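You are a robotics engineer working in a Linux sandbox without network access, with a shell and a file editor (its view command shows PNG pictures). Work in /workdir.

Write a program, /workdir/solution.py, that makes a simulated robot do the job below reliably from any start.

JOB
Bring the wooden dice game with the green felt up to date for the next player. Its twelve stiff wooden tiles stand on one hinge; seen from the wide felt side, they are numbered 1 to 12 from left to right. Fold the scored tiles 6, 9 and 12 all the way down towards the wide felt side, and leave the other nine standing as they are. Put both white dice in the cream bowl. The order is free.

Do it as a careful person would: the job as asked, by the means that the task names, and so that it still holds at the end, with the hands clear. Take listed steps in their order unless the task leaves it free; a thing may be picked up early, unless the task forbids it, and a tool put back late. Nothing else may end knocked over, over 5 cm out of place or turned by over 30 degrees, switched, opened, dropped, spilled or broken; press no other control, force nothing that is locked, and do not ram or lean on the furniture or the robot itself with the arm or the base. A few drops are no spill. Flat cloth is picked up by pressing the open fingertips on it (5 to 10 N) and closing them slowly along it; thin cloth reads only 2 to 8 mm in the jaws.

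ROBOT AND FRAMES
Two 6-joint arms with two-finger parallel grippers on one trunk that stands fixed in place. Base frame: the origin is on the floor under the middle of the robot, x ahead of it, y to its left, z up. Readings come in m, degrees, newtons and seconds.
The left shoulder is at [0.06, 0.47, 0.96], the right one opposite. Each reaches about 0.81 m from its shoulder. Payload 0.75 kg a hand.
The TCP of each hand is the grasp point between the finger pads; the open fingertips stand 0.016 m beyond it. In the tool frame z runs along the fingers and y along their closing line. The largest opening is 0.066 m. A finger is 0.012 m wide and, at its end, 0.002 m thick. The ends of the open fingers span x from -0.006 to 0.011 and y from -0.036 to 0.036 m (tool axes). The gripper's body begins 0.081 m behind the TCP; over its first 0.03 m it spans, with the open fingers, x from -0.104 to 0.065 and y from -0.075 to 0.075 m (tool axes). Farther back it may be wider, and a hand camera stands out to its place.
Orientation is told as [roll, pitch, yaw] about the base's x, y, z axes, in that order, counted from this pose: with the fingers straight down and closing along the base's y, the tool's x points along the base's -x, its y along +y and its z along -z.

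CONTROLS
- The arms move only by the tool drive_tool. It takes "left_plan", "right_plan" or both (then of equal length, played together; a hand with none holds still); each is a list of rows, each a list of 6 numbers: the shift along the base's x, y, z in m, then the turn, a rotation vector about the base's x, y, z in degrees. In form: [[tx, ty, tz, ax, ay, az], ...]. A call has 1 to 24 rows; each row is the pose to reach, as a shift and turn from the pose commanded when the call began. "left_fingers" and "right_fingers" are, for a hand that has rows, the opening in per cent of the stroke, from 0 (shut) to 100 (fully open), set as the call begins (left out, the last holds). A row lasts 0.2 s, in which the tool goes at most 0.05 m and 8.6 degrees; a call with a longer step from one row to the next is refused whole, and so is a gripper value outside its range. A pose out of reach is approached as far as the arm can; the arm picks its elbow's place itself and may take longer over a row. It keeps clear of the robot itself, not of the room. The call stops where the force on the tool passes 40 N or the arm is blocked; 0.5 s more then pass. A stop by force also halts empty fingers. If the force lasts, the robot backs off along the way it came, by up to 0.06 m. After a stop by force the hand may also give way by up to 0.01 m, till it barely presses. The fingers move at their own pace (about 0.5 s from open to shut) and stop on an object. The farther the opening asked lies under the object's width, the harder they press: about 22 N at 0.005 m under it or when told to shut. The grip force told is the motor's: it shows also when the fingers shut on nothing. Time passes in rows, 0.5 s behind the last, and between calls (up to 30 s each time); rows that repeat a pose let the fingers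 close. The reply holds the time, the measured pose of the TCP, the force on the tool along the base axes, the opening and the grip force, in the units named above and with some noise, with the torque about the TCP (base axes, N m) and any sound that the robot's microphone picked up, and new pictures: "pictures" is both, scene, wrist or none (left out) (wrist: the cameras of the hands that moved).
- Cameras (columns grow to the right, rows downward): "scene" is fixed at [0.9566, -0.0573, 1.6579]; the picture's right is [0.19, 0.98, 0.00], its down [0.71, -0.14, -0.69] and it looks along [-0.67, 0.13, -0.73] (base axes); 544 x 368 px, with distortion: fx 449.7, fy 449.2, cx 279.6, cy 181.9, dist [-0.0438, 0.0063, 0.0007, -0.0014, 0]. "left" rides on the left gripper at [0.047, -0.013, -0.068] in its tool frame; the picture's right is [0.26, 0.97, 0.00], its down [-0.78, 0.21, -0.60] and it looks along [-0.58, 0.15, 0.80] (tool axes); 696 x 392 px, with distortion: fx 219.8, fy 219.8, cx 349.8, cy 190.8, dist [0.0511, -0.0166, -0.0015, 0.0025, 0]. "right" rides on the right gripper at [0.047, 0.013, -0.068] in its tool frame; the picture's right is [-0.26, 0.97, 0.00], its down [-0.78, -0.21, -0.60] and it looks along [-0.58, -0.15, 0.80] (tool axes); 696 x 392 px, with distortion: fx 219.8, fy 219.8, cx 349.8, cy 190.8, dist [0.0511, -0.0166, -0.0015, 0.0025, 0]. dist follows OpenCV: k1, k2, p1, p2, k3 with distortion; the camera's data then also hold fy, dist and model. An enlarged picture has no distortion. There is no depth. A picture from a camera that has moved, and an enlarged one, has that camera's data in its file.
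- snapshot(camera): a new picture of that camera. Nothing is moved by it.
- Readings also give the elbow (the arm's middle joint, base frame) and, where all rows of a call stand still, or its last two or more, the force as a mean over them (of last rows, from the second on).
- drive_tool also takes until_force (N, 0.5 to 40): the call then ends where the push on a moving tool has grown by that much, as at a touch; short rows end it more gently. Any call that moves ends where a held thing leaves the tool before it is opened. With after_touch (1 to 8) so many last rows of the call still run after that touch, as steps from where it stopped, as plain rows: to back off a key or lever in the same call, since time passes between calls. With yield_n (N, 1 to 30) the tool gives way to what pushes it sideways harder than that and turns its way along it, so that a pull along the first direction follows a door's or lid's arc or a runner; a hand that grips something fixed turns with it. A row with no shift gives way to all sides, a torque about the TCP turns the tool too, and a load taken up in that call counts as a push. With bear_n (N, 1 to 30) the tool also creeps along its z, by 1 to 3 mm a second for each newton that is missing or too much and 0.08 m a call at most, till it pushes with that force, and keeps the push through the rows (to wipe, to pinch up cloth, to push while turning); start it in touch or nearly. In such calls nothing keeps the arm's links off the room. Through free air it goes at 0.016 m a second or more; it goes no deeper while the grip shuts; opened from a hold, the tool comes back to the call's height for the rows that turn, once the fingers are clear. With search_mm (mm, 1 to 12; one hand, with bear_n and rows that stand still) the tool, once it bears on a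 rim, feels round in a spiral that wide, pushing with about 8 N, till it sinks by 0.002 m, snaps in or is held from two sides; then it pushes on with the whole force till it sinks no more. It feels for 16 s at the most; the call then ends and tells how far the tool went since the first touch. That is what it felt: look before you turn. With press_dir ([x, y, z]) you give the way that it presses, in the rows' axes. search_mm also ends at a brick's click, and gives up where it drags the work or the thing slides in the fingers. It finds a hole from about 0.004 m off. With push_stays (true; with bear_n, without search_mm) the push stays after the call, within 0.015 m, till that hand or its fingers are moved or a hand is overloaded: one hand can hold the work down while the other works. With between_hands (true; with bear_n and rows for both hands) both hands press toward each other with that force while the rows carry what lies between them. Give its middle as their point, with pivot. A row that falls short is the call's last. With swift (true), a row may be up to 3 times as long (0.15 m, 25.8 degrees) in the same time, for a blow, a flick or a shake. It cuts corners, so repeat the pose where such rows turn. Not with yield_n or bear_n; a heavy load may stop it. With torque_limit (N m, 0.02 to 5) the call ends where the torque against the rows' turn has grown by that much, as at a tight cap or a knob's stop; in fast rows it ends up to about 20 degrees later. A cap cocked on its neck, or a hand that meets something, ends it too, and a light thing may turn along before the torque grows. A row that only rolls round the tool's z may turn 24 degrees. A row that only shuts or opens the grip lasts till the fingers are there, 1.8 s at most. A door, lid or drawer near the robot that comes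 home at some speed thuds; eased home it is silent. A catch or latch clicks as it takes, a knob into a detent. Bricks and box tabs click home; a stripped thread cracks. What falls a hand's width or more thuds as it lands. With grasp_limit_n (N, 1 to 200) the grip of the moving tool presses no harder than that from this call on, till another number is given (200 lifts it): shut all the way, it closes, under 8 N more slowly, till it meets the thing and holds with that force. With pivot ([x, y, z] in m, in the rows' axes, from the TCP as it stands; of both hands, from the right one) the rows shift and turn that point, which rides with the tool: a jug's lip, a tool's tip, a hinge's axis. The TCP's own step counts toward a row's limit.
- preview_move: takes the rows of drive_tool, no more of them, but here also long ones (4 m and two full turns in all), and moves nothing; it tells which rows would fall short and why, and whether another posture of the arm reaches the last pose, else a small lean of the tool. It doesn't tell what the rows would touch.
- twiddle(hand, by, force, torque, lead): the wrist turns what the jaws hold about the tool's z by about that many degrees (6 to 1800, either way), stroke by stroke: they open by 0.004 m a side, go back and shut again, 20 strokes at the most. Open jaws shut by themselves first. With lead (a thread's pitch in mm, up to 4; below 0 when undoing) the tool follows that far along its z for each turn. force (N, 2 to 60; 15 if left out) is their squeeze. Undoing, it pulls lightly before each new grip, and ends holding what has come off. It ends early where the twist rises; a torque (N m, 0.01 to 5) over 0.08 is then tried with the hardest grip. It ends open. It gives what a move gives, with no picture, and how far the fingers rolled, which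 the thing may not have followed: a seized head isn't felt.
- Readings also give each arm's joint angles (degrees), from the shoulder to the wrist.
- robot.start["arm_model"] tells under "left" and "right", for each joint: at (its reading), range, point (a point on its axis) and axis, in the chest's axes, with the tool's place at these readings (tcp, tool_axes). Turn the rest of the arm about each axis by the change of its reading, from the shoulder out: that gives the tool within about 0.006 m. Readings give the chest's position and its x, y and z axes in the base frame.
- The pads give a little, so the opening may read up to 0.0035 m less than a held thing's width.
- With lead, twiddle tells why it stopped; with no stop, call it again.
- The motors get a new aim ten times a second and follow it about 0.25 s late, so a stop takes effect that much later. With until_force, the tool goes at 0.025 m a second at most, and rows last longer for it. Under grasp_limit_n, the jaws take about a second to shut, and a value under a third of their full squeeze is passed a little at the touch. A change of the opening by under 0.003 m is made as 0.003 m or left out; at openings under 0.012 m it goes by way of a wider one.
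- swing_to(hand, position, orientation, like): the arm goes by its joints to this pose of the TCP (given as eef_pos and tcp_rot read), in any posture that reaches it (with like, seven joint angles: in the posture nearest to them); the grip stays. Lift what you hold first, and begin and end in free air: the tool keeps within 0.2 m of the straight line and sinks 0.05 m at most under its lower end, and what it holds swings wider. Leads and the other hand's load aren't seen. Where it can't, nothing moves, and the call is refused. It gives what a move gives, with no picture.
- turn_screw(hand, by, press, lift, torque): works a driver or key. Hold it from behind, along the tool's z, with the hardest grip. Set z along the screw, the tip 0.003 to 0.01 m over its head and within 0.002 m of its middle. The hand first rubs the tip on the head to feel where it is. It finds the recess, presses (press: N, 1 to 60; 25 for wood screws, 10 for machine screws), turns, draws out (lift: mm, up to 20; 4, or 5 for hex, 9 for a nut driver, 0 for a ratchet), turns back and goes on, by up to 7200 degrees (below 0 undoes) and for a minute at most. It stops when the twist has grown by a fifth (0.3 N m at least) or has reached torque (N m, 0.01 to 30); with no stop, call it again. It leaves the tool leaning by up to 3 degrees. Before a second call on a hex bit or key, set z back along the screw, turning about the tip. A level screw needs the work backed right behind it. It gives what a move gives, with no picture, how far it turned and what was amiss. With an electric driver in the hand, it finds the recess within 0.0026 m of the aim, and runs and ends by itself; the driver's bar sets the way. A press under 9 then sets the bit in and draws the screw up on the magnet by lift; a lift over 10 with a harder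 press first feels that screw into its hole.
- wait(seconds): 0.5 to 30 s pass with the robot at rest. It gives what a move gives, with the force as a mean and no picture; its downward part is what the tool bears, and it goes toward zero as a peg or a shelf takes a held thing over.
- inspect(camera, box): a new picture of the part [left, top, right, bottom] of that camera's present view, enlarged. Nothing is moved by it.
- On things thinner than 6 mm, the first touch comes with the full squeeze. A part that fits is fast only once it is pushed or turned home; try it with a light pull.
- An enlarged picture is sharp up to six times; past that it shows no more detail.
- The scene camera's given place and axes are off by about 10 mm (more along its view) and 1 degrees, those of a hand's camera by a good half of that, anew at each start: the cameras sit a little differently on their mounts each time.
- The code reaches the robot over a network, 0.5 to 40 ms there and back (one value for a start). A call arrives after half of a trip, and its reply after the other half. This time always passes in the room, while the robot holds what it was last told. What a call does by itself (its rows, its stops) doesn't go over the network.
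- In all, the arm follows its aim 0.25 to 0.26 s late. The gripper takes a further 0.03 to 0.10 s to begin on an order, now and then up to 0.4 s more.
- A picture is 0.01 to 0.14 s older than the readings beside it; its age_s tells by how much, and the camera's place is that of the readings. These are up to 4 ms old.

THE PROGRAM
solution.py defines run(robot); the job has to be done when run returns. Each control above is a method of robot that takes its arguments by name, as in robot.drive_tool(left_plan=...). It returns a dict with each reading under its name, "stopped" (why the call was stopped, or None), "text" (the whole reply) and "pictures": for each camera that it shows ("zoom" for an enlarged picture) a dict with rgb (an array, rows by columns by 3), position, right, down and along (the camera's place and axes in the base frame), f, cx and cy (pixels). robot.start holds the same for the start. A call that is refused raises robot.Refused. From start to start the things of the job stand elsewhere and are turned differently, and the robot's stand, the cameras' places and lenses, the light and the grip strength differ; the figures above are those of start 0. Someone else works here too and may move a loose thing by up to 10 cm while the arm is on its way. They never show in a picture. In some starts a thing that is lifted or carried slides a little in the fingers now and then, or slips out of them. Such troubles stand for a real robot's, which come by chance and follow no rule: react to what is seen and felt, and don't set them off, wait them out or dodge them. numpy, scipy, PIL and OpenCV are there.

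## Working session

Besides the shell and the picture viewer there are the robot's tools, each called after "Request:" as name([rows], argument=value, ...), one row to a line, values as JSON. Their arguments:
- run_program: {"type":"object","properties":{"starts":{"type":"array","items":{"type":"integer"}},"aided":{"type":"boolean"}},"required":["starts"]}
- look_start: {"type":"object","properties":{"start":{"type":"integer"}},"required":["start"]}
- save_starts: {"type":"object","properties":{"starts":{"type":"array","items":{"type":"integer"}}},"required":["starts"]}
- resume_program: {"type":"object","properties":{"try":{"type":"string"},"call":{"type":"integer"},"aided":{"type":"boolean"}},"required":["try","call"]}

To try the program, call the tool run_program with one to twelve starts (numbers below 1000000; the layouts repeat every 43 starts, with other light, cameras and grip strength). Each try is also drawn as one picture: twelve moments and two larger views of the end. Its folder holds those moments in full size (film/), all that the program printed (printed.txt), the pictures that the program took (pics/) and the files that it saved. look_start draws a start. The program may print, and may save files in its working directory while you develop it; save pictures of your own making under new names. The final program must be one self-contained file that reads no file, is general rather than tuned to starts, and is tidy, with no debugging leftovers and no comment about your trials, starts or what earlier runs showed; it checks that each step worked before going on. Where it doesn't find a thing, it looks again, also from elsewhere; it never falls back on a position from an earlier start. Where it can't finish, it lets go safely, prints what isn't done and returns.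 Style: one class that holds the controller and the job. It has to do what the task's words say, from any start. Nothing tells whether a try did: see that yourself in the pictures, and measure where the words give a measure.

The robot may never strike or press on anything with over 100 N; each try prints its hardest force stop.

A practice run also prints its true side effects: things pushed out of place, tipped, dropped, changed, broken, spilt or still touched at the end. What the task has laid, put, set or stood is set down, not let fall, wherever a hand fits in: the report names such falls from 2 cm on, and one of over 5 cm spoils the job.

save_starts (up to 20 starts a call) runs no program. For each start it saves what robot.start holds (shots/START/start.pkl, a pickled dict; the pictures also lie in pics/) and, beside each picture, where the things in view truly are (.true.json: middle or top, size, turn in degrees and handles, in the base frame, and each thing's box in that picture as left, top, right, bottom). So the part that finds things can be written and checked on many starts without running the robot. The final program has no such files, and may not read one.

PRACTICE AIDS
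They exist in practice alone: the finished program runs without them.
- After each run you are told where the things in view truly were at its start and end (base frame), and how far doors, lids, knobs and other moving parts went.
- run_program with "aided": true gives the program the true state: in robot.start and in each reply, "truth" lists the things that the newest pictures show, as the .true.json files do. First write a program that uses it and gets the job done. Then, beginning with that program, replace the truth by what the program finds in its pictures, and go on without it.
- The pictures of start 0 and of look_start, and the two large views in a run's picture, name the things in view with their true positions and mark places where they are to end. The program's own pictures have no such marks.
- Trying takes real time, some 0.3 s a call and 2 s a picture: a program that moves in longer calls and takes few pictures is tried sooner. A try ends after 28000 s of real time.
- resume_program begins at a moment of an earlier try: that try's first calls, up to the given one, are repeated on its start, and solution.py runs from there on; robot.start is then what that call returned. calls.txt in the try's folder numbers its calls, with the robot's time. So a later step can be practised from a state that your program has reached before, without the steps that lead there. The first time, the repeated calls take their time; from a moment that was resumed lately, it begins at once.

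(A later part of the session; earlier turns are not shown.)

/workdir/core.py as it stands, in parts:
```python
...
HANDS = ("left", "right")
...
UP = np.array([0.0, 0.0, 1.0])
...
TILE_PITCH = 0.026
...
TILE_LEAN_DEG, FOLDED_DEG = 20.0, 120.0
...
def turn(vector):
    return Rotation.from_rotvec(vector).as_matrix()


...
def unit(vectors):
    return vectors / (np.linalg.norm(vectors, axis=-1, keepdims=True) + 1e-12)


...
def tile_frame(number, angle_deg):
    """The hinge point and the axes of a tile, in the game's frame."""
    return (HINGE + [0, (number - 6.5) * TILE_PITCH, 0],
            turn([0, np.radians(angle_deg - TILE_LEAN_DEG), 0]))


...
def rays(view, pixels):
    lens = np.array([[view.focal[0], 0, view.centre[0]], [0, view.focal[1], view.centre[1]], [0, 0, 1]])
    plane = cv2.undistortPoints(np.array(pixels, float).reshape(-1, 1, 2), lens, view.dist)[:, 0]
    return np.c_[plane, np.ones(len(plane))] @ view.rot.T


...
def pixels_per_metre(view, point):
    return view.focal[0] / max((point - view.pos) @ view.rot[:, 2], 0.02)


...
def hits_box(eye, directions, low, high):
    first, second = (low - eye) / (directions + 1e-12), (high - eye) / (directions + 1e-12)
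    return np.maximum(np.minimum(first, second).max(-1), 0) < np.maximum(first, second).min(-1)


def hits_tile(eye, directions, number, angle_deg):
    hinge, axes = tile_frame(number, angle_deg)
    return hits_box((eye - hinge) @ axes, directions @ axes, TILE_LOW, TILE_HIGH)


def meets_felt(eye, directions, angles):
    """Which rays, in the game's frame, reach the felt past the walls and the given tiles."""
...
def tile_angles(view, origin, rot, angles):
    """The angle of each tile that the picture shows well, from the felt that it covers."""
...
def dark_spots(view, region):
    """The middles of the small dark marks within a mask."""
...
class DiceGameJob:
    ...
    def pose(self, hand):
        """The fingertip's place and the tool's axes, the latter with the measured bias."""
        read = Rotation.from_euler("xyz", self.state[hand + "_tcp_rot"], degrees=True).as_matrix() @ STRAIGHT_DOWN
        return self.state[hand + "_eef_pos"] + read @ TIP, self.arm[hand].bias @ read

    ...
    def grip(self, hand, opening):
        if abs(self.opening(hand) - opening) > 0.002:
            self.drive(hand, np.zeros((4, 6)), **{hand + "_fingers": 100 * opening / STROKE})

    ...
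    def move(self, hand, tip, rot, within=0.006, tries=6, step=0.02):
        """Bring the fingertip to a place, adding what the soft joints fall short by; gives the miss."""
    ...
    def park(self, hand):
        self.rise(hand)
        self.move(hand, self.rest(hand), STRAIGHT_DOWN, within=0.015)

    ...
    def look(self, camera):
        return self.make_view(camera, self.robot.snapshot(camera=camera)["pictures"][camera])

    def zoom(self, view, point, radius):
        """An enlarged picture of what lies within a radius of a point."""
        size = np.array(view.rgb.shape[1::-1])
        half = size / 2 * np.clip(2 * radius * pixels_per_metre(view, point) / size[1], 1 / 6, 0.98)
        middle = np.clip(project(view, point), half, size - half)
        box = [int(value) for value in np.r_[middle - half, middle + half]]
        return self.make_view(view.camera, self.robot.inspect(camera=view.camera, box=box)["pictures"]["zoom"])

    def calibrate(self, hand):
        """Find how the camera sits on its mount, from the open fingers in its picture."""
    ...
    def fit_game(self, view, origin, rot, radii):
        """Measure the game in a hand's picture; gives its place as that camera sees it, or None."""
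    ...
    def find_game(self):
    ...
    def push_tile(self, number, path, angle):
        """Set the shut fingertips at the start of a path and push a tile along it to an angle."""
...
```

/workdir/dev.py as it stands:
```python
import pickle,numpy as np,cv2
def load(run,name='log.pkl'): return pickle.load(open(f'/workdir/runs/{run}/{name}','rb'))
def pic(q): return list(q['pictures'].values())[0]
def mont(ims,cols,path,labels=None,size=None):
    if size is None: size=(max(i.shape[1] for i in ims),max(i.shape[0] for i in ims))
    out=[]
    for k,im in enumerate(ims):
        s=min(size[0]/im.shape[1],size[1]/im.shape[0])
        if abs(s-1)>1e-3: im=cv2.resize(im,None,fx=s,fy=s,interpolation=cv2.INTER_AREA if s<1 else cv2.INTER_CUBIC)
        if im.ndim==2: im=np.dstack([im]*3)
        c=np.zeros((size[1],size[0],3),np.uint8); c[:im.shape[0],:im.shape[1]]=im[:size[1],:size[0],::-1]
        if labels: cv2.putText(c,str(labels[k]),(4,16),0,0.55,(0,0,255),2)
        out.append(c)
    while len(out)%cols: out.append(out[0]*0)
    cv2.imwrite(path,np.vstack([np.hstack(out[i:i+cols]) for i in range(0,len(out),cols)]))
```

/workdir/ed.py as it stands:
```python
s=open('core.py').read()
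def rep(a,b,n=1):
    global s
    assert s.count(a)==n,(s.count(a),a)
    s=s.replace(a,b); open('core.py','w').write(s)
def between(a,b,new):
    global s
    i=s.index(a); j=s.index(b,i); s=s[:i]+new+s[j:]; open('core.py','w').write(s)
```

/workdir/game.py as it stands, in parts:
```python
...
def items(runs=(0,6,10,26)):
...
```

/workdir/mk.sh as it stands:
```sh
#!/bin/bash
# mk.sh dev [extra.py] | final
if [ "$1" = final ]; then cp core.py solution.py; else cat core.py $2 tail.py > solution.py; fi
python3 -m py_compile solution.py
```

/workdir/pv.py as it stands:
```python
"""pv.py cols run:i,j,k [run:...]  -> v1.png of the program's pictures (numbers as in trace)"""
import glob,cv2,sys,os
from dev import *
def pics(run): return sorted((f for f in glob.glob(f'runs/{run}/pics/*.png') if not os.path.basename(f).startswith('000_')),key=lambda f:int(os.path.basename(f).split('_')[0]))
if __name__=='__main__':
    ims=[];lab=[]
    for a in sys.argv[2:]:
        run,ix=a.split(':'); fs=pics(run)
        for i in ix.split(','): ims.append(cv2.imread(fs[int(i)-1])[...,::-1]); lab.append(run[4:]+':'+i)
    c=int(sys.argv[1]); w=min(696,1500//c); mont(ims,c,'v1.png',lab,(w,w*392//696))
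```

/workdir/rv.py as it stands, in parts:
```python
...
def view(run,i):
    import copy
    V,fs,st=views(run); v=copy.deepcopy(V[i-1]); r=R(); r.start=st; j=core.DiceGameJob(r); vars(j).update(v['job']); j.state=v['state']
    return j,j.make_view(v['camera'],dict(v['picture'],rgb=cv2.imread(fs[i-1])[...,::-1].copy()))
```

```bash
cd /workdir && grep -n "push_tile" runs/008_start6/trace.txt; awk '/>> push_tile/{f=1} f' runs/008_start6/trace.txt | grep -v "game_o" | head -90 | cut -c1-150; python3 pv.py 3 008_start6:42,43,44,45,46,47
```

```text
191:101/41 >> push_tile 12
223:115/43 !! push_tile RuntimeError('the fingertips left their way round tile 12')
227:117/43 >> push_tile 12
264:132/46 >> push_tile 9
301:147/49 >> push_tile 6
365:169/56 >> push_tile 11
419:189/62 >> push_tile 11
101/41 >> push_tile 12
101/41 cheapest plan(left cost 4078.2 gap 0.4 tilt 36 head 19 end [0.5739, -0.0909, 0.9434])
101/41 cheapest plan(right cost 8.5 gap 3.7 tilt 21 head 13 end [0.5739, -0.0909, 0.9434])
101/41 >> park left
102/41       steer l [-255.0, 307.0, 105.0] miss [0.6, -0.4, 13.1]
102/41 move left [0.3001, 0.47, 1.1506] err [1.0, -0.2, 13.1] F [10.0, -1.0, 8.0]
103/41       steer r [216.0, 377.0, -114.0] miss [5.0, 1.4, -16.7]
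104/41       steer r [-5.0, -2.0, 17.0] miss [-0.6, 0.6, 1.0]
104/41 move right [0.5149, -0.0905, 1.0424] err [-0.6, 0.6, 1.0] F [16.0, 14.0, 4.0]
105/41 grip right 0 0
105/41 move right [0.5149, -0.0905, 1.0424] err [-1.1, 0.5, 1.4] F [19.0, 16.0, 5.0]
106/42 fit_game True [0.6072, -0.2344, 0.9191] -0.3113 bias [2.1, 1.2, -0.0]
107/42       steer r [-20.0, -1.0, -37.0] miss [-0.7, -0.1, 2.1]
107/42 move right [0.494, -0.0908, 1.0071] err [-0.7, -0.1, 2.1] F [22.0, 19.0, 6.0]
108/43 fit_game True [0.6072, -0.2336, 0.9191] 0.1883 bias [2.0, 1.4, -0.0]
109/43       steer r [-0.0, -0.0, -30.0] miss [-1.1, -0.3, 2.5]
110/43       steer r [1.0, 0.0, -3.0] miss [0.5, -0.1, 1.7]
110/43 move right [0.4927, -0.0909, 0.9791] err [0.5, -0.1, 1.7] F [-17.0, -14.0, -6.0]
111/43       steer r [11.0, 0.0, -4.0] miss [0.2, -1.1, -0.6]
111/43 move right [0.5047, -0.0909, 0.9771] err [0.2, -1.1, -0.6] F [-18.0, -15.0, -7.0]
112/43       steer r [18.0, 1.0, 1.0] miss [0.6, -0.4, 2.1]
112/43 move right [0.5227, -0.0909, 0.9771] err [0.6, -0.4, 2.1] F [-19.0, -16.0, -6.0]
113/43       steer r [21.0, 1.0, -3.0] miss [-2.7, 3.1, -1.8]
113/43 move right [0.5447, -0.0908, 0.9761] err [-2.6, 3.1, -1.8] F [-23.0, -16.0, -6.0]
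114/43       steer r [18.0, -3.0, -7.0] miss [-1.8, 5.1, 6.8]
114/43 move right [0.5597, -0.0907, 0.9671] err [-1.8, 5.1, 6.8] F [-21.0, -13.0, -2.0]
115/43       steer r [11.0, -5.0, -20.0] miss [1.7, 6.1, 17.3]
115/43 move right [0.5687, -0.0907, 0.9541] err [1.7, 6.1, 17.3] F [-14.0, -6.0, 8.0]
115/43 !! push_tile RuntimeError('the fingertips left their way round tile 12')
116/43       steer r [-22.0, -17.0, 63.0] miss [0.9, -10.9, -21.8]
117/43       steer r [-2.0, 10.0, 22.0] miss [3.3, -1.1, 1.4]
117/43 move right [0.5484, -0.1013, 1.0344] err [3.3, -1.1, 1.4] F [2.0, 1.0, -5.0]
117/43 >> push_tile 12
117/43 cheapest plan(left cost 3790.6 gap 0.4 tilt 36 head 20 end [0.5707, -0.0907, 0.9431])
117/43 cheapest plan(right cost 7.7 gap 3.7 tilt 21 head 14 end [0.5707, -0.0907, 0.9431])
118/43       steer r [-39.0, 12.0, 6.0] miss [-0.1, -0.6, -3.9]
118/43 move right [0.5117, -0.0909, 1.0421] err [-0.1, -0.6, -3.9] F [24.0, 20.0, 8.0]
118/43 grip right 0 0
118/43 move right [0.5117, -0.0909, 1.0421] err [-0.1, -0.6, -3.9] F [24.0, 20.0, 8.0]
119/44 fit_game True [0.6015, -0.2458, 0.9193] 1.102 bias [2.0, 1.3, -0.0]
120/44       steer r [-27.0, -14.0, -31.0] miss [-1.1, -1.4, 1.8]
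120/44 move right [0.4848, -0.105, 1.0073] err [-1.1, -1.4, 1.8] F [19.0, 17.0, 6.0]
121/45 fit_game True [0.6014, -0.2446, 0.9194] 1.654 bias [2.0, 1.4, -0.0]
122/45       steer r [-0.0, 1.0, -30.0] miss [-1.2, -1.3, 3.2]
123/45       steer r [1.0, 1.0, -3.0] miss [0.5, 1.3, 1.8]
123/45 move right [0.4834, -0.1049, 0.9794] err [0.5, 1.4, 1.8] F [-15.0, -15.0, -5.0]
124/45       steer r [12.0, -1.0, -4.0] miss [-1.2, -0.7, 0.1]
124/45 move right [0.4954, -0.1046, 0.9774] err [-1.2, -0.7, 0.1] F [-16.0, -13.0, -6.0]
125/45       steer r [19.0, 1.0, -0.0] miss [-0.5, -0.3, -1.5]
125/45 move right [0.5133, -0.104, 0.9774] err [-0.5, -0.3, -1.5] F [-18.0, -14.0, -7.0]
126/45       steer r [22.0, 1.0, 0.0] miss [-0.4, 0.7, -1.2]
126/45 move right [0.5353, -0.1034, 0.9764] err [-0.4, 0.7, -1.2] F [-20.0, -16.0, -7.0]
127/45       steer r [15.0, -0.0, -8.0] miss [0.1, -0.6, -1.1]
127/45 move right [0.5503, -0.103, 0.9674] err [0.1, -0.6, -1.1] F [-23.0, -17.0, -7.0]
128/45       steer r [9.0, 1.0, -12.0] miss [0.9, 1.3, 1.6]
128/45 move right [0.5593, -0.1027, 0.9544] err [0.9, 1.3, 1.6] F [-22.0, -15.0, -5.0]
129/45       steer r [1.0, -1.0, -13.0] miss [-0.0, 0.8, 4.1]
130/45       steer r [0.0, -1.0, -4.0] miss [0.1, 0.8, 4.3]
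130/45 move right [0.5613, -0.1027, 0.9434] err [0.1, 0.8, 4.3] F [-20.0, -14.0, -0.0]
131/45       steer r [-27.0, -20.0, 87.0] miss [2.2, -1.7, -6.1]
131/45 move right [0.5344, -0.122, 1.0344] err [2.2, -1.7, -6.1] F [2.0, 1.0, -7.0]
132/46 fit_game True [0.6006, -0.2459, 0.9191] 1.507 bias [2.1, 1.1, -0.0]
132/46 read_tiles {11:30 12:120} unchecked [1, 2, 3, 4, 12]
132/46 >> push_tile 9
132/46 cheapest plan(left cost 15653.0 gap -1.3 tilt 36 head 20 end [0.5629, -0.1818, 0.9431])
132/46 cheapest plan(right cost 2.1 gap 6.5 tilt 9 head 2 end [0.5629, -0.1818, 0.9431])
133/46       steer r [-30.0, -57.0, 14.0] miss [-1.4, -0.4, -1.7]
133/46 move right [0.5039, -0.1834, 1.0421] err [-1.2, -0.3, -1.7] F [2.0, 2.0, -8.0]
133/46 grip right 0 0
133/46 move right [0.5039, -0.1834, 1.0421] err [-1.2, -0.3, -1.7] F [2.0, 2.0, -8.0]
134/47 fit_game True [0.6013, -0.2468, 0.9215] 1.471 bias [2.4, 0.9, -0.0]
135/47       steer r [-17.0, -1.0, -31.0] miss [-0.2, -0.2, 4.8]
135/47 move right [0.4857, -0.1847, 1.0095] err [-0.2, -0.2, 4.8] F [21.0, 16.0, 6.0]
136/48 fit_game True [0.6007, -0.2459, 0.9208] 1.924 bias [2.4, 1.2, -0.0]
137/48       steer r [-1.0, 0.0, -34.0] miss [-0.0, -0.5, 4.1]
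138/48       steer r [0.0, 1.0, -4.0] miss [-1.3, 0.2, -0.7]
138/48 move right [0.4846, -0.1848, 0.9808] err [-1.3, 0.2, -0.7] F [-1.0, -0.0, 5.0]
139/48       steer r [13.0, 0.0, -1.0] miss [0.3, -1.7, -3.8]
139/48 move right [0.4966, -0.1844, 0.9788] err [0.3, -1.7, -3.8] F [-18.0, -13.0, -6.0]
140/48       steer r [18.0, 2.0, 4.0] miss [0.2, -0.8, -1.2]
140/48 move right [0.5146, -0.1838, 0.9788] err [0.2, -0.8, -1.2] F [-20.0, -14.0, -7.0]
141/48       steer r [22.0, 1.0, 0.0] miss [0.1, 0.1, -1.1]
141/48 move right [0.5366, -0.183, 0.9778] err [0.1, 0.1, -1.1] F [-10.0, -6.0, -1.0]
142/48       steer r [15.0, 0.0, -8.0] miss [0.6, -0.3, -0.7]
142/48 move right [0.5516, -0.1825, 0.9688] err [0.6, -0.3, -0.7] F [-25.0, -15.0, -9.0]
143/48       steer r [8.0, 1.0, -12.0] miss [0.8, -0.1, -0.9]
143/48 move right [0.5606, -0.1822, 0.9558] err [0.8, -0.1, -0.9] F [-24.0, -15.0, -6.0]
144/48       steer r [1.0, 0.0, -10.0] miss [-1.1, 0.5, 3.8]
145/48       steer r [1.0, -0.0, -4.0] miss [-0.6, 1.0, 3.7]
145/48 move right [0.5626, -0.1822, 0.9448] err [-0.6, 1.0, 3.7] F [-24.0, -14.0, -2.0]
```

View /workdir/v1.png

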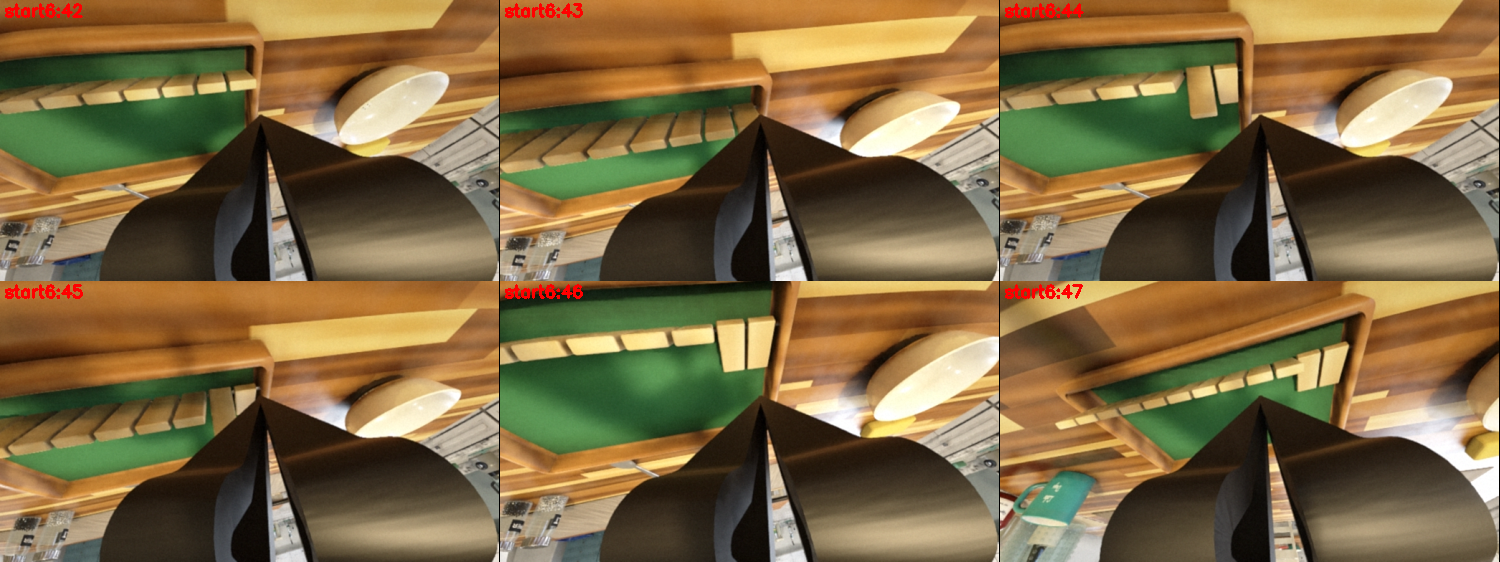

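```bash
cd /workdir && sed -n 100,120p runs/008_start6/calls.txt | cut -c1-160; python3 - <<'E'
import pickle,numpy as np
st,log=pickle.load(open('runs/008_start6/log.pkl','rb'))
calls=[(n,k) for n,k,r in log[108:117]]
open('solution.py','w').write('''
CALLS=%r
def run(robot):
    for n,k in CALLS:
        if n=="drive_tool" and len(k["right_plan"])>3 and k["right_plan"][-1][2]>0.05:
            rows=k["right_plan"]; prev=[0]*6
            for r in rows:
                robot.drive_tool(right_plan=[[a-b for a,b in zip(r,prev)]]); prev=r
                x=robot.snapshot(camera="right"); print(x["right_eef_pos"])
            continue
        x=getattr(robot,n)(**k)
        print(x["right_eef_pos"], x["right_contact_force"])
        robot.snapshot(camera="right")
'''%calls)
for n,k in calls: print(np.round(np.array(k['right_plan'])[:,:3]*1000).tolist())
E
python3 -c "
import pickle
st,log=pickle.load(open('/workdir/runs/008_start6/log.pkl','rb'))
print(st.keys())"; cat runs/008_start6/printed.txt | tail -5
```

```text
100 106.7 s snapshot
101 106.8 s inspect
102 111.6 s drive_tool
103 116.8 s drive_tool
104 117.7 s drive_tool
105 119.5 s drive_tool
106 119.5 s snapshot
107 120.7 s drive_tool
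108 120.7 s snapshot
109 122.6 s drive_tool
110 123.5 s drive_tool
111 124.7 s drive_tool
112 125.8 s drive_tool
113 127.3 s drive_tool
114 128.6 s drive_tool
115 130.0 s drive_tool
116 131.4 s drive_tool
117 132.3 s drive_tool
118 133.5 s drive_tool
119 133.6 s snapshot
120 134.8 s drive_tool
[[-0.0, 0.0, -5.0], [-0.0, 0.0, -10.0], [-0.0, 0.0, -15.0], [-0.0, 0.0, -21.0], [0.0, 0.0, -29.0], [0.0, 1.0, -37.0]]
[[3.0, 1.0, -12.0], [5.0, 1.0, -12.0]]
[[4.0, -0.0, -2.0], [8.0, -0.0, -3.0], [11.0, -0.0, -4.0]]
[[6.0, 0.0, -0.0], [12.0, 1.0, -0.0], [18.0, 1.0, -0.0]]
[[5.0, 0.0, -1.0], [11.0, 0.0, -2.0], [16.0, 0.0, -3.0], [21.0, 0.0, -4.0]]
[[4.0, -1.0, -2.0], [9.0, -2.0, -4.0], [13.0, -2.0, -6.0], [17.0, -3.0, -8.0]]
[[4.0, -1.0, -5.0], [7.0, -2.0, -9.0], [10.0, -3.0, -14.0], [12.0, -4.0, -19.0]]
[[-8.0, -5.0, 28.0], [-17.0, -11.0, 56.0], [-23.0, -14.0, 76.0], [-28.0, -18.0, 96.0]]
[[-0.0, 5.0, 11.0], [-1.0, 11.0, 23.0]]
dict_keys(['stopped', 't', 'left_eef_pos', 'left_tcp_rot', 'left_contact_force', 'left_torque', 'left_opening', 'left_grip_force', 'left_joint angles', 'left_elbow', 'right_eef_pos', 'right_tcp_rot', 'right_contact_force', 'right_torque', 'right_opening', 'right_grip_force', 'right_joint angles', 'right_elbow', 'chest position', 'chest axes', 'pictures', 'arm_model'])
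Trouble: the fingertips left their way round tile 12
Not done: tile 11 is not as it should be; tile 2 is not as it should be
```

Request:
resume_program(try="008_start6", call=108)

```text
start 6: the program crashed; ended at 131 s after 16 calls; force stops 0; side effects: dice game tile11 was changed; dice game tile11 is still touched; picture: runs/009_start6/film.png
truly, at the start (base frame, m): number twelve tile middle [0.53, -0.09, 0.967], turned to -0.0 degrees (shut 0.0, open 120.0); number nine tile middle [0.53, -0.168, 0.967], turned to -0.0 degrees (shut 0.0, open 120.0); number six tile middle [0.53, -0.246, 0.967], turned to -0.0 degrees (shut 0.0, open 120.0); dice middle [0.47, 0.088, 0.928], turned 118.0 degrees; bowl middle [0.61, 0.13, 0.951], turned 4.0 degrees; dice middle [0.498, 0.212, 0.928], turned -58.0 degrees; number eight tile middle [0.53, -0.194, 0.967], turned to -0.0 degrees (shut 0.0, open 120.0); number seven tile middle [0.53, -0.22, 0.967], turned to -0.0 degrees (shut 0.0, open 120.0); number ten tile middle [0.53, -0.142, 0.967], turned to -0.0 degrees (shut 0.0, open 120.0); number five tile middle [0.53, -0.272, 0.967], turned to -0.0 degrees (shut 0.0, open 120.0); number eleven tile middle [0.53, -0.116, 0.967], turned to -0.0 degrees (shut 0.0, open 120.0); number four tile middle [0.53, -0.298, 0.967], turned to -0.0 degrees (shut 0.0, open 120.0); number three tile middle [0.53, -0.324, 0.967], turned to -0.0 degrees (shut 0.0, open 120.0); number two tile middle [0.53, -0.35, 0.967], turned to -0.0 degrees (shut 0.0, open 120.0); number one tile middle [0.53, -0.376, 0.967], turned to -0.0 degrees (shut 0.0, open 120.0); dice game middle [0.607, -0.233, 0.937], turned 90.0 degrees
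truly, at the end (base frame, m): number twelve tile middle [0.542, -0.102, 0.944], turned to 120.0 degrees (shut 0.0, open 120.0); number six tile middle [0.521, -0.259, 0.967], turned to -0.0 degrees (shut 0.0, open 120.0); dice middle [0.611, 0.116, 0.935], turned 175.0 degrees; bowl middle [0.61, 0.13, 0.951], turned 4.0 degrees; dice middle [0.622, 0.131, 0.935], turned 146.0 degrees; number eleven tile middle [0.537, -0.129, 0.963], turned to 61.7 degrees (shut 0.0, open 120.0); number ten tile middle [0.517, -0.155, 0.967], turned to 0.0 degrees (shut 0.0, open 120.0); dice game middle [0.597, -0.243, 0.937], turned 92.0 degrees; number five tile middle [0.522, -0.285, 0.967], turned to -0.0 degrees (shut 0.0, open 120.0); number four tile middle [0.523, -0.311, 0.967], turned to -0.0 degrees (shut 0.0, open 120.0); number three tile middle [0.524, -0.337, 0.967], turned to -0.0 degrees (shut 0.0, open 120.0); number two tile middle [0.525, -0.363, 0.967], turned to -0.0 degrees (shut 0.0, open 120.0); coaster middle [0.847, -0.07, 0.923], turned 90.0 degrees; number one tile middle [0.526, -0.389, 0.967], turned to -0.0 degrees (shut 0.0, open 120.0); spoon middle [0.828, -0.34, 0.923], turned 98.0 degrees; sponge middle [0.8, 0.25, 0.934]
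truly, parts that move: number twelve tile turns from 0 (shut) to 120 (open) degrees: -0 at the start, -0 to 120 on the way, 120 at the end; number nine tile turns from 0 (shut) to 120 (open) degrees: -0 at the start, -0 to -0 on the way, -0 at the end; number six tile turns from 0 (shut) to 120 (open) degrees: -0 at the start, -0 to -0 on the way, -0 at the end; number eight tile turns from 0 (shut) to 120 (open) degrees: -0 at the start, -0 to -0 on the way, -0 at the end; number seven tile turns from 0 (shut) to 120 (open) degrees: -0 at the start, -0 to -0 on the way, -0 at the end; number ten tile turns from 0 (shut) to 120 (open) degrees: -0 at the start, -0 to -0 on the way, 0 at the end; number five tile turns from 0 (shut) to 120 (open) degrees: -0 at the start, -0 to -0 on the way, -0 at the end; number eleven tile turns from 0 (shut) to 120 (open) degrees: -0 at the start, -0 to 61.7 on the way, 61.7 at the end
[0.4885, -0.0942, 0.9974] [11.9, 10.5, 4.8]
[0.4901, -0.0951, 0.9966] [-16.0, -14.6, -5.1]
[0.5014, -0.0944, 0.9924] [-18.3, -15.4, -6.5]
[0.5197, -0.0939, 0.9916] [-19.8, -16.5, -7.1]
[0.5392, -0.09, 0.99] [-23.0, -15.4, -6.0]
[0.5544, -0.0885, 0.9894] [-21.8, -12.8, -1.5]
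[0.5675, -0.0891, 0.9859] [-6.1, -1.3, 11.4]
Traceback (most recent call last):
  File "solution.py", line 9, in run
    x=robot.snapshot(camera="right"); print(x["right_eef_pos"])
                                            ~^^^^^^^^^^^^^^^^^
KeyError: 'right_eef_pos'
```

```bash
cd /workdir && ls runs/009_start6/pics | head -30; python3 - <<'E'
import cv2,numpy as np
from pv import *
fs=pics('009_start6'); print(len(fs))
ims=[cv2.resize(cv2.imread(f)[40:240,230:480,::-1],None,fx=1.5,fy=1.5) for f in fs[-7:]]
mont(ims,4,'v1.png',[str(i) for i in range(7)],(375,300))
E
```

```text
129_right.json
129_right.png
131_right.json
131_right.png
133_right.json
133_right.png
136_right.json
136_right.png
138_right.json
138_right.png
140_right.json
140_right.png
142_right.json
142_right.png
144_right.json
144_right.png
146_right.json
146_right.png
9
```

View /workdir/v1.png

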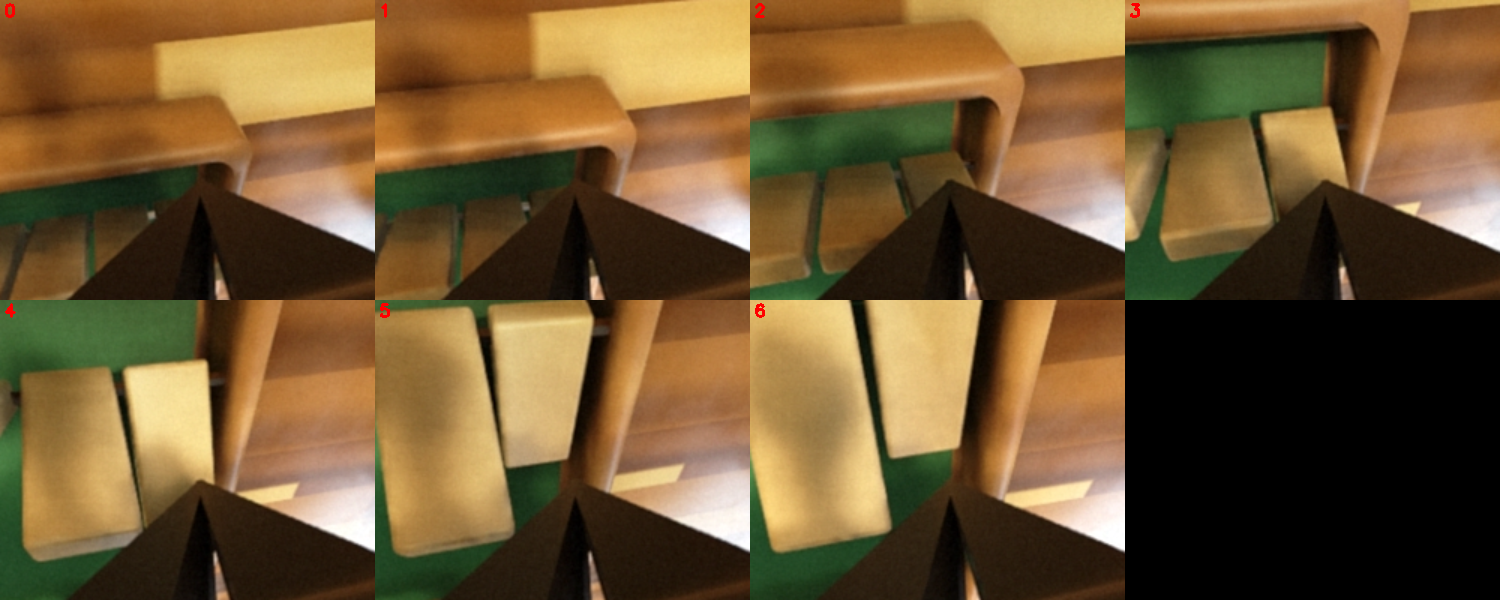

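```bash
cd /workdir && cat > x1.py <<'E'

def _exp(self):
    for hand in HANDS: self.calibrate(hand)
    self.find_game()
    h = "right"
    sc = self.look("scene")
    self.grip(h, 0.0)
    tip = np.array([0.55, -0.15, 1.2])
    to = unit(sc.pos - tip)
    # front view: tool -x toward the camera
    x = -to; y = unit(np.cross(UP, to)); z = np.cross(x, y)
    R = np.array([x, y, z]).T
    for k, rot in enumerate((R, R @ turn([0, 0, np.pi / 2]))):
        self.move(h, tip, rot)
        t, r = self.pose(h)
        self.zoom(sc, t - 0.035 * r[:, 2], 0.06)
    self.park(h)
    for n, deg in ((12, 35), (10, 50), (8, 62), (6, 74), (4, 86), (2, 98)):
        a = np.radians(np.arange(-20, deg - 20 - 12 + 1, 15.)); a = np.r_[a, np.radians(deg - 32)]
        path = ((-0.044, 0.036), (-0.030, 0.034)) + tuple((float(0.035 * np.sin(b)), float(0.035 * np.cos(b))) for b in a)
        self.push_tile(n, path, deg)
        print(n, deg, self.angles[n])
DiceGameJob.run = _exp
E
./mk.sh dev x1.py
```

```text
(no output)
```

Request:
run_program(starts=[0])

```text
start 0: the program ran to its end; ended at 101 s after 97 calls; force stops 0; side effects: dice game tile2 was changed; dice game tile4 was changed; dice game tile8 was changed; dice game tile10 was changed; picture: runs/010_start0/film.png
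truly, at the start (base frame, m): number twelve tile middle [0.439, -0.09, 0.967], turned to -0.0 degrees (shut 0.0, open 120.0); number nine tile middle [0.439, -0.168, 0.967], turned to -0.0 degrees (shut 0.0, open 120.0); number six tile middle [0.439, -0.246, 0.967], turned to -0.0 degrees (shut 0.0, open 120.0); dice middle [0.392, 0.062, 0.928], turned -105.0 degrees; bowl middle [0.547, 0.049, 0.951], turned -76.0 degrees; dice middle [0.38, 0.165, 0.928], turned -136.0 degrees; number seven tile middle [0.439, -0.22, 0.967], turned to -0.0 degrees (shut 0.0, open 120.0); number eight tile middle [0.439, -0.194, 0.967], turned to -0.0 degrees (shut 0.0, open 120.0); number five tile middle [0.439, -0.272, 0.967], turned to -0.0 degrees (shut 0.0, open 120.0); number ten tile middle [0.439, -0.142, 0.967], turned to -0.0 degrees (shut 0.0, open 120.0); number four tile middle [0.439, -0.298, 0.967], turned to -0.0 degrees (shut 0.0, open 120.0); number eleven tile middle [0.439, -0.116, 0.967], turned to -0.0 degrees (shut 0.0, open 120.0); number three tile middle [0.439, -0.324, 0.967], turned to -0.0 degrees (shut 0.0, open 120.0); number two tile middle [0.439, -0.35, 0.967], turned to -0.0 degrees (shut 0.0, open 120.0); number one tile middle [0.439, -0.376, 0.967], turned to -0.0 degrees (shut 0.0, open 120.0); dice game middle [0.516, -0.233, 0.937], turned 90.0 degrees
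truly, at the end (base frame, m): number twelve tile middle [0.451, -0.09, 0.968], turned to 33.0 degrees (shut 0.0, open 120.0); number nine tile middle [0.439, -0.168, 0.967], turned to -0.0 degrees (shut 0.0, open 120.0); number six tile middle [0.466, -0.246, 0.944], turned to 120.0 degrees (shut 0.0, open 120.0); dice middle [0.392, 0.062, 0.928], turned -105.0 degrees; bowl middle [0.547, 0.049, 0.951], turned -76.0 degrees; dice middle [0.38, 0.165, 0.928], turned -136.0 degrees; number one tile middle [0.439, -0.376, 0.967], turned to -0.0 degrees (shut 0.0, open 120.0); number three tile middle [0.439, -0.324, 0.967], turned to -0.0 degrees (shut 0.0, open 120.0); number two tile middle [0.466, -0.35, 0.944], turned to 120.0 degrees (shut 0.0, open 120.0); number four tile middle [0.466, -0.298, 0.944], turned to 120.0 degrees (shut 0.0, open 120.0); number five tile middle [0.439, -0.272, 0.967], turned to -0.0 degrees (shut 0.0, open 120.0); number seven tile middle [0.439, -0.22, 0.967], turned to -0.0 degrees (shut 0.0, open 120.0); dice game middle [0.516, -0.233, 0.937], turned 90.0 degrees; number eight tile middle [0.466, -0.194, 0.944], turned to 120.0 degrees (shut 0.0, open 120.0); number ten tile middle [0.455, -0.142, 0.966], turned to 47.5 degrees (shut 0.0, open 120.0); number eleven tile middle [0.439, -0.116, 0.967], turned to -0.0 degrees (shut 0.0, open 120.0)
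truly, parts that move: number twelve tile turns from 0 (shut) to 120 (open) degrees: -0 at the start, -0 to 33 on the way, 33 at the end; number nine tile turns from 0 (shut) to 120 (open) degrees: -0 at the start, -0 to -0 on the way, -0 at the end; number six tile turns from 0 (shut) to 120 (open) degrees: -0 at the start, -0 to 120 on the way, 120 at the end; number seven tile turns from 0 (shut) to 120 (open) degrees: -0 at the start, -0 to -0 on the way, -0 at the end; number eight tile turns from 0 (shut) to 120 (open) degrees: -0 at the start, -0 to 120 on the way, 120 at the end; number five tile turns from 0 (shut) to 120 (open) degrees: -0 at the start, -0 to -0 on the way, -0 at the end; number ten tile turns from 0 (shut) to 120 (open) degrees: -0 at the start, -0 to 47.5 on the way, 47.5 at the end; number four tile turns from 0 (shut) to 120 (open) degrees: -0 at the start, -0 to 120 on the way, 120 at the end
12 35 35.0
10 50 50.0
8 62 115.0
6 74 115.0
4 86 115.0
2 98 100.0
```

```bash
cd /workdir && ls runs/010_start0/pics | grep zoom; python3 - <<'E'
import cv2,numpy as np,core,rv
from pv import *
fs=pics('010_start0'); ix=[i+1 for i,f in enumerate(fs) if 'zoom' in f]
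ims=[]
for i in ix:
    j,v=rv.view('010_start0',i); t,r=j.pose('right'); im=v.rgb.copy()
    print(im.shape, core.pixels_per_metre(v,t)/1000, t, np.round(v.rot.T@r,2).tolist())
    ims.append(cv2.resize(im,None,fx=1.38,fy=1.38,interpolation=cv2.INTER_CUBIC))
cv2.imwrite('v1.png',np.hstack(ims)[...,::-1])
E
```

```text
012_zoom.json
012_zoom.png
018_zoom.json
018_zoom.png
(371, 544, 3) 3.0312494743523937 [ 0.55040402 -0.15015105  1.19833799] [[-0.28, 0.91, 0.3], [0.05, -0.29, 0.95], [0.96, 0.28, 0.03]]
(371, 544, 3) 3.03699681645542 [ 0.54927109 -0.15067267  1.201344  ] [[0.92, 0.27, 0.3], [-0.29, -0.06, 0.95], [0.28, -0.96, 0.03]]
```

View /workdir/v1.png

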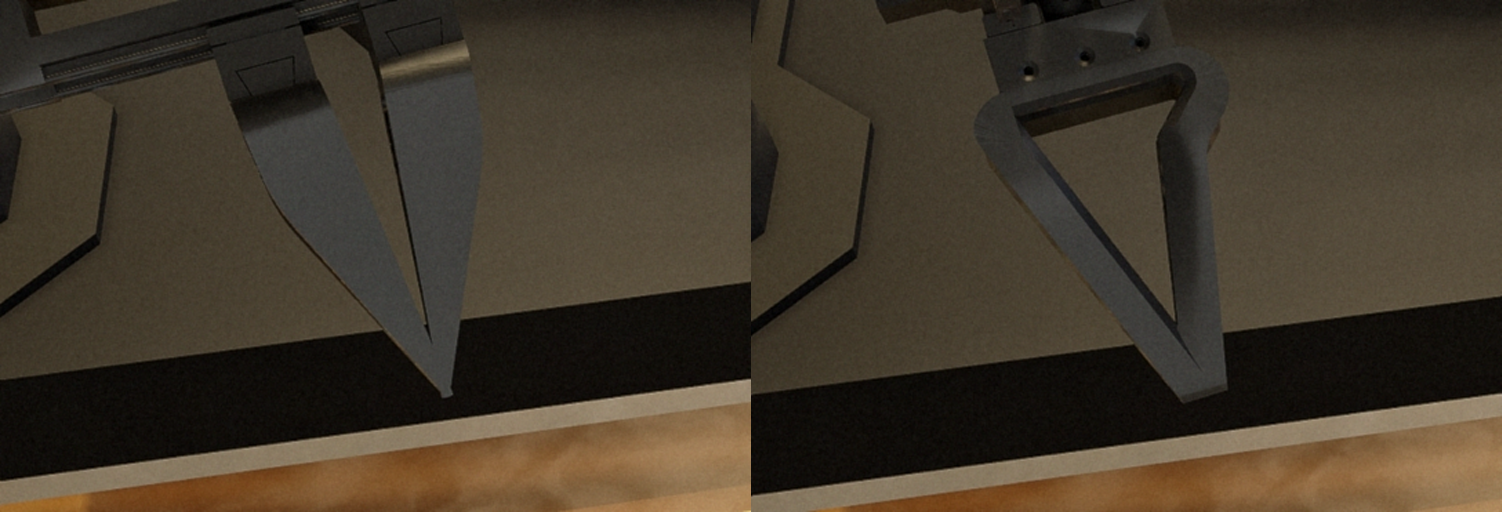

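```bash
cd /workdir
cat > ta.py <<'E'
import sys,re,core,rv,numpy as np
from core import *
def reads(run):
    out=[]
    for l in open(f'runs/{run}/trace.txt'):
        if ' read_tiles {' in l: out.append(int(l.split()[0].split('/')[1]))
    return out
if __name__=='__main__':
  for run in sys.argv[1:]:
    for i in reads(run):
        j,v=rv.view(run,i); seen=j.fit_game(v,j.game.origin,j.game.rot,(16,10,6))
        if seen is None: print(run,i,None); continue
        a=tile_angles(v,*seen,j.angles); eye=(v.pos-seen[0])@seen[1]
        print(run[4:],i,v.camera[0],'eye x%4.0f z%4.0f at %4.1f'%((eye[0]+.07)*1000,eye[2]*1000,eye[1]/.026+6.5),' '.join('%5s'%('%g'%a[n] if n in a else '-') for n in range(1,13)))
E
python3 ta.py 010_start0 008_start13 008_start2 008_start17
```

```text
start0 10 r eye x -73 z 192 at 12.5     -     -     0     0     0     0     0     0     0     0     0    35
start0 13 r eye x -40 z 199 at 10.6     -    10     0     0     0     0     0     0     0    50     0    35
start0 16 r eye x -26 z 201 at  8.4     -  12.5     0     0     0     0     0   115     0    50     0  32.5
start0 19 r eye x -21 z 200 at  6.4     -     0     0     0     0   115     0   120     0    50     0  32.5
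start0 22 r eye x -17 z 202 at  4.5     -     0     0   115     0   120     0   120     -    50     -     -
start0 25 r eye x -12 z 204 at  2.4     0   100     0 117.5     0   120     -   120     -     -     -     -
start13 58 r eye x -28 z 199 at 12.7     -     -     0     0     0     0     0     0     0     0     0 117.5
start13 61 r eye x -22 z 206 at  9.8     -     -     0     0     0     0     0     0   115     0     0   115
start13 64 r eye x -23 z 205 at  6.8     -     0     0     0     0   115     0     0   120     0  17.5   120
start13 65 r eye x -28 z 226 at 11.8     -     -     0     0     0   120     0     0   120     0     0  67.5
start13 66 r eye x -32 z 235 at  2.7     0     0     0     0     0   120     0     0   120     -  77.5     -
start13 69 r eye x -21 z 202 at 12.7     -     -     -     0     0   120     0     0   120     0     0   115
start2 85 r eye x -38 z 183 at 12.3     -     -     0     0     0     0     0     0     0     0     0 117.5
start2 88 r eye x -11 z 190 at  9.5     -     -     0     0     0     0     0     0   115     0     0   120
start2 91 r eye x  -5 z 187 at  6.6     -     0     0     0     0 112.5   2.5     0   120     -     -   120
start2 92 r eye x -20 z 218 at  2.6     0     0     0     0     0   120     5     -   120     -    85     -
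start2 93 r eye x -26 z 208 at 11.1     -     -   2.5   2.5     0   120     0     0   120     0   2.5 112.5
start17 36 l eye x -29 z 197 at 11.8     -     -     -     -     -     -     -   2.5   2.5     0     0    60
start17 39 l eye x -37 z 192 at 11.5     -     -     -     -     -     -     5   2.5     0     0     0     -
start17 42 l eye x -51 z 197 at 10.2     -     5     0     0     0     0     0     0 117.5     0     0 117.5
start17 49 r eye x -54 z 211 at  6.0     -     0     0     0 117.5  47.5     0     0   120     0   7.5   120
start17 52 r eye x -32 z 194 at  5.8     -     0     0     0   115     -     0     0   120     0  17.5   120
start17 53 l eye x -50 z 221 at 11.3     -     -     -     -   120   120   2.5     0   120     0     0     -
start17 54 r eye x -49 z 218 at  5.4   7.5     0     0     0     -   115     0     0   120   2.5     -   120
start17 55 r eye x -39 z 215 at  4.9    10     0     0     0  57.5   115     0    10   120     -     -   120
start17 58 r eye x -72 z 186 at  5.5     -     0     0     0 117.5 117.5     0     0   120     0     -   120
start17 59 r eye x -40 z 211 at  5.0     -     0     0     0    55 117.5     0   7.5   120     -  57.5   120
start17 62 r eye x -75 z 186 at  5.7     -     0     0     0 117.5 117.5     0     0   120     0     -     -
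start17 63 l eye x -52 z 222 at 11.3     -     -     -     -   120   120   2.5     0   120     0     0     -
start17 64 r eye x -51 z 218 at  5.4   7.5     0     0     0   115 117.5     0     0   120     0     -   120
start17 65 r eye x -26 z 220 at  2.4     0     0     0     0   120   120     0  12.5   120     -  87.5     -
start17 66 l eye x -54 z 214 at 11.3     -     -     -     -   120   120   2.5     0   120     0     0   115
start17 67 r eye x -59 z 216 at  7.3     -     0     0     0   120 117.5     0     0 117.5     0     0   120
start17 68 r eye x -40 z 210 at  4.9     -     0     0     0    55   115     0   7.5   120     -     -   120
start17 71 r eye x -75 z 187 at  5.7     -     0     0     0 117.5 117.5     0   2.5   120     0     -   120
start17 72 r eye x -40 z 210 at  5.0    10     0     0     0    55 117.5     0   7.5   120     -     -   120
start17 75 r eye x -74 z 185 at  5.7     -     0     0     0 117.5 117.5     0     0   120     0     -   120
start17 76 r eye x -40 z 212 at  4.9     -     0     0     0    55 117.5     0   7.5   120     -    60   120
start17 79 r eye x -74 z 187 at  5.6     -     0     0     0 117.5 117.5     0     0   120     0     -     -
start17 80 l eye x -52 z 221 at 11.3     -     -     -     -   120 117.5     0     0   120     0     0     -
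start17 81 r eye x -50 z 217 at  5.2   7.5     0     0     0  52.5 117.5     0     0   120     0     -   120
start17 84 r eye x -73 z 190 at  5.6     -     0     0     0 117.5 117.5     0   2.5   120     0     -   120
```

```bash
cd /workdir && python3 - <<'E'
from ed import *
between('def tile_angles(','def dark_spots(','''def tile_angles(view, origin, rot, angles):
    """The angle of each near tile that the picture leaves no doubt about, from the felt that it covers."""
    rows, columns = np.nonzero(~view.hidden)
    eye, directions = (view.pos - origin) @ rot, rays(view, np.c_[columns, rows]) @ rot
    over_felt = meets_felt(eye, directions, {})
    directions = directions[over_felt]
    felt = (view.green > 0.1).astype(np.float32)
    covered = 1 - cv2.dilate(felt, np.ones((5, 5))) - cv2.erode(felt, np.ones((3, 3)))
    covered = covered[rows, columns][over_felt]
    choices = np.arange(0, FOLDED_DEG + 1, 2.5)
    found = {}
    for number in 2 * sorted(angles):
        hinge = tile_frame(number, 0)[0]
        if abs(eye[1] - hinge[1]) > 4.5 * TILE_PITCH:
            continue
        near = hits_box(eye - hinge, directions, np.array([-0.021, -0.012, -0.014]), np.array([0.045, 0.012, 0.045]))
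        others = {n: a for n, a in {**angles, **found}.items() if n != number}
        near[near] = meets_felt(eye, directions[near], others)
        score = np.array([hits_tile(eye, directions[near], number, angle) for angle in choices]) @ covered[near]
        best = np.flatnonzero(score >= score.max() - 3)
        best = choices[best[0] if choices[best[0]] < FOLDED_DEG / 2 else best[-1]]
        found.pop(number, None)
        if score.max() - score[np.abs(choices - best) >= 20].max() >= 20:
            found[number] = best
    return found


''')
E
time python3 ta.py 010_start0 008_start13 008_start2 008_start17 008_start6
```

```text
start0 10 r eye x -73 z 192 at 12.5     -     -     -     -     -     -     -     -     0     0     0  32.5
start0 13 r eye x -40 z 199 at 10.6     -     -     -     -     -     -     0     0     0  47.5     0  32.5
start0 16 r eye x -26 z 201 at  8.4     -     -     -     0     0     0     0   120     0    50     0    30
start0 19 r eye x -21 z 200 at  6.4     -     0     0     0     0   120     0   120     0    50     -     -
start0 22 r eye x -17 z 202 at  4.5     -     0     0   120     0   120     0   120     -     -     -     -
start0 25 r eye x -12 z 204 at  2.4     0     -     0 117.5     0   120     -     -     -     -     -     -
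start13 58 r eye x -28 z 199 at 12.7     -     -     -     -     -     -     -     -     0     0     0   120
start13 61 r eye x -22 z 206 at  9.8     -     -     -     -     -     0     0     0   120     0     0 117.5
start13 64 r eye x -23 z 205 at  6.8     -     -     0     0     0   120     0     0   120     0  17.5     -
start13 65 r eye x -28 z 226 at 11.8     -     -     -     -     -     -     -     0   120     0     0     -
start13 66 r eye x -32 z 235 at  2.7     0     0     0     0     0   120     0     -     -     -     -     -
start13 69 r eye x -21 z 202 at 12.7     -     -     -     -     -     -     -     -   120     0     0   120
start2 85 r eye x -38 z 183 at 12.3     -     -     -     -     -     -     -     0     0     0     0   120
start2 88 r eye x -11 z 190 at  9.5     -     -     -     -     -     0     0     0 117.5     0     0 117.5
start2 91 r eye x  -5 z 187 at  6.6     -     -     0     0     0 117.5     0     0   120     -     -     -
start2 92 r eye x -20 z 218 at  2.6     0     0     0     0     0   120   2.5     -     -     -     -     -
start2 93 r eye x -26 z 208 at 11.1     -     -     -     -     -     -     0     0   120     0   7.5 117.5
start17 36 l eye x -29 z 197 at 11.8     -     -     -     -     -     -     -     0     0     0     0     -
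start17 39 l eye x -37 z 192 at 11.5     -     -     -     -     -     -     0     0     0     0     0     -
start17 42 l eye x -51 z 197 at 10.2     -     -     -     -     -     0     0     0   120     0     0   120
start17 49 r eye x -54 z 211 at  6.0     -     0     0     0   120    45     0     0   120     0     -     -
start17 52 r eye x -32 z 194 at  5.8     -     0     0     0   120   115     0     0   120     0     -     -
start17 53 l eye x -50 z 221 at 11.3     -     -     -     -     -     -     0     0   120     0     0     -
start17 54 r eye x -49 z 218 at  5.4     0     0     0     0   120   120     0     0   120     -     -     -
start17 55 r eye x -39 z 215 at  4.9     0     0     0     0  52.5   120     0    10   120     -     -     -
start17 58 r eye x -72 z 186 at  5.5     -     0     0     0   120   120     0     0   120     0     -     -
start17 59 r eye x -40 z 211 at  5.0     0     0     0     0  52.5   120     0     0   120     -     -     -
start17 62 r eye x -75 z 186 at  5.7     -     0     0     0   120   120     0     0   120     0     -     -
start17 63 l eye x -52 z 222 at 11.3     -     -     -     -     -     -     0     0   120     0     0     -
start17 64 r eye x -51 z 218 at  5.4     0     0     0     0   120   120     0     0   120     -     -     -
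start17 65 r eye x -26 z 220 at  2.4     0     0     0     0   120   120     -     -     -     -     -     -
start17 66 l eye x -54 z 214 at 11.3     -     -     -     -     -     -     0     0   120     0     0     -
start17 67 r eye x -59 z 216 at  7.3     -     -     0     0   120   115     0     0   120     0     0     -
start17 68 r eye x -40 z 210 at  4.9     0     0     0     0  52.5   120     0   7.5   120     -     -     -
start17 71 r eye x -75 z 187 at  5.7     -     0     0     0   120   120     0     0   120     0     -     -
start17 72 r eye x -40 z 210 at  5.0     0     0     0     0  52.5   120     0     0   120     -     -     -
start17 75 r eye x -74 z 185 at  5.7     -     0     0     0   120   120     0     0   120     0     -     -
start17 76 r eye x -40 z 212 at  4.9     0     0     0     0  52.5   120     0     0   120     -     -     -
start17 79 r eye x -74 z 187 at  5.6     -     0     0     0   120   120     0     0   120     0     -     -
start17 80 l eye x -52 z 221 at 11.3     -     -     -     -     -     -     0     0   120     0     0     -
start17 81 r eye x -50 z 217 at  5.2     0     0     0     0     -   120     0     0   120     -     -     -
start17 84 r eye x -73 z 190 at  5.6     -     0     0     0   120   120     0     0   120     0     -     -
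start6 46 r eye x -61 z 168 at 10.5     -     -     -     -     -     -     0     0     0     0  27.5   120
start6 49 r eye x -53 z 182 at  9.0     -     -     -     -     0     0     0     0   120     0   120   120
start6 52 r eye x -30 z 185 at  6.1     -     0     0     0     0   120     0     0   120     0     -     -
start6 53 r eye x -66 z 197 at 10.2     -     -     -     -     -   120     0     0   120     0     -   120
start6 54 r eye x -35 z 211 at  2.1     0     0     0     0     0   120     -     -     -     -     -     -
start6 55 r eye x -61 z 194 at 10.3     -     -     -     -     -   120     0     0   120     0     -   120
start6 56 r eye x -60 z 194 at 10.3     -     -     -     -     -   120     0     0   120     0  37.5 117.5
start6 59 r eye x-103 z 169 at 11.3     -     -     -     -     -     -     0     0   120     0   120   120
start6 60 r eye x -63 z 204 at 10.3     -     -     -     -     -   120     0     0   120     0    40   120
start6 61 r eye x -64 z 191 at 10.2     -     -     -     -     -   120     0     0   120     0   115   120
start6 62 r eye x -62 z 197 at 10.3     -     -     -     -     -   120     0     0   120     0     -   120
start6 65 r eye x-101 z 170 at 11.4     -     -     -     -     -     -     0     0   120     0   120   120
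start6 66 r eye x -60 z 197 at 10.2     -     -     -     -     -   120     0     0   120     0     -   120
start6 67 r eye x -65 z 198 at 10.2     -     -     -     -     -   120     0     0   120     0     -   120
start6 68 r eye x -62 z 197 at 10.3     -     -     -     -     -   120     0     0   120     0     -   120
start6 69 r eye x -66 z 197 at 10.2     -     -     -     -     -   120     0     0   120     0     -   120
real	0m48.120s
user	0m57.227s
sys	0m0.485s
```

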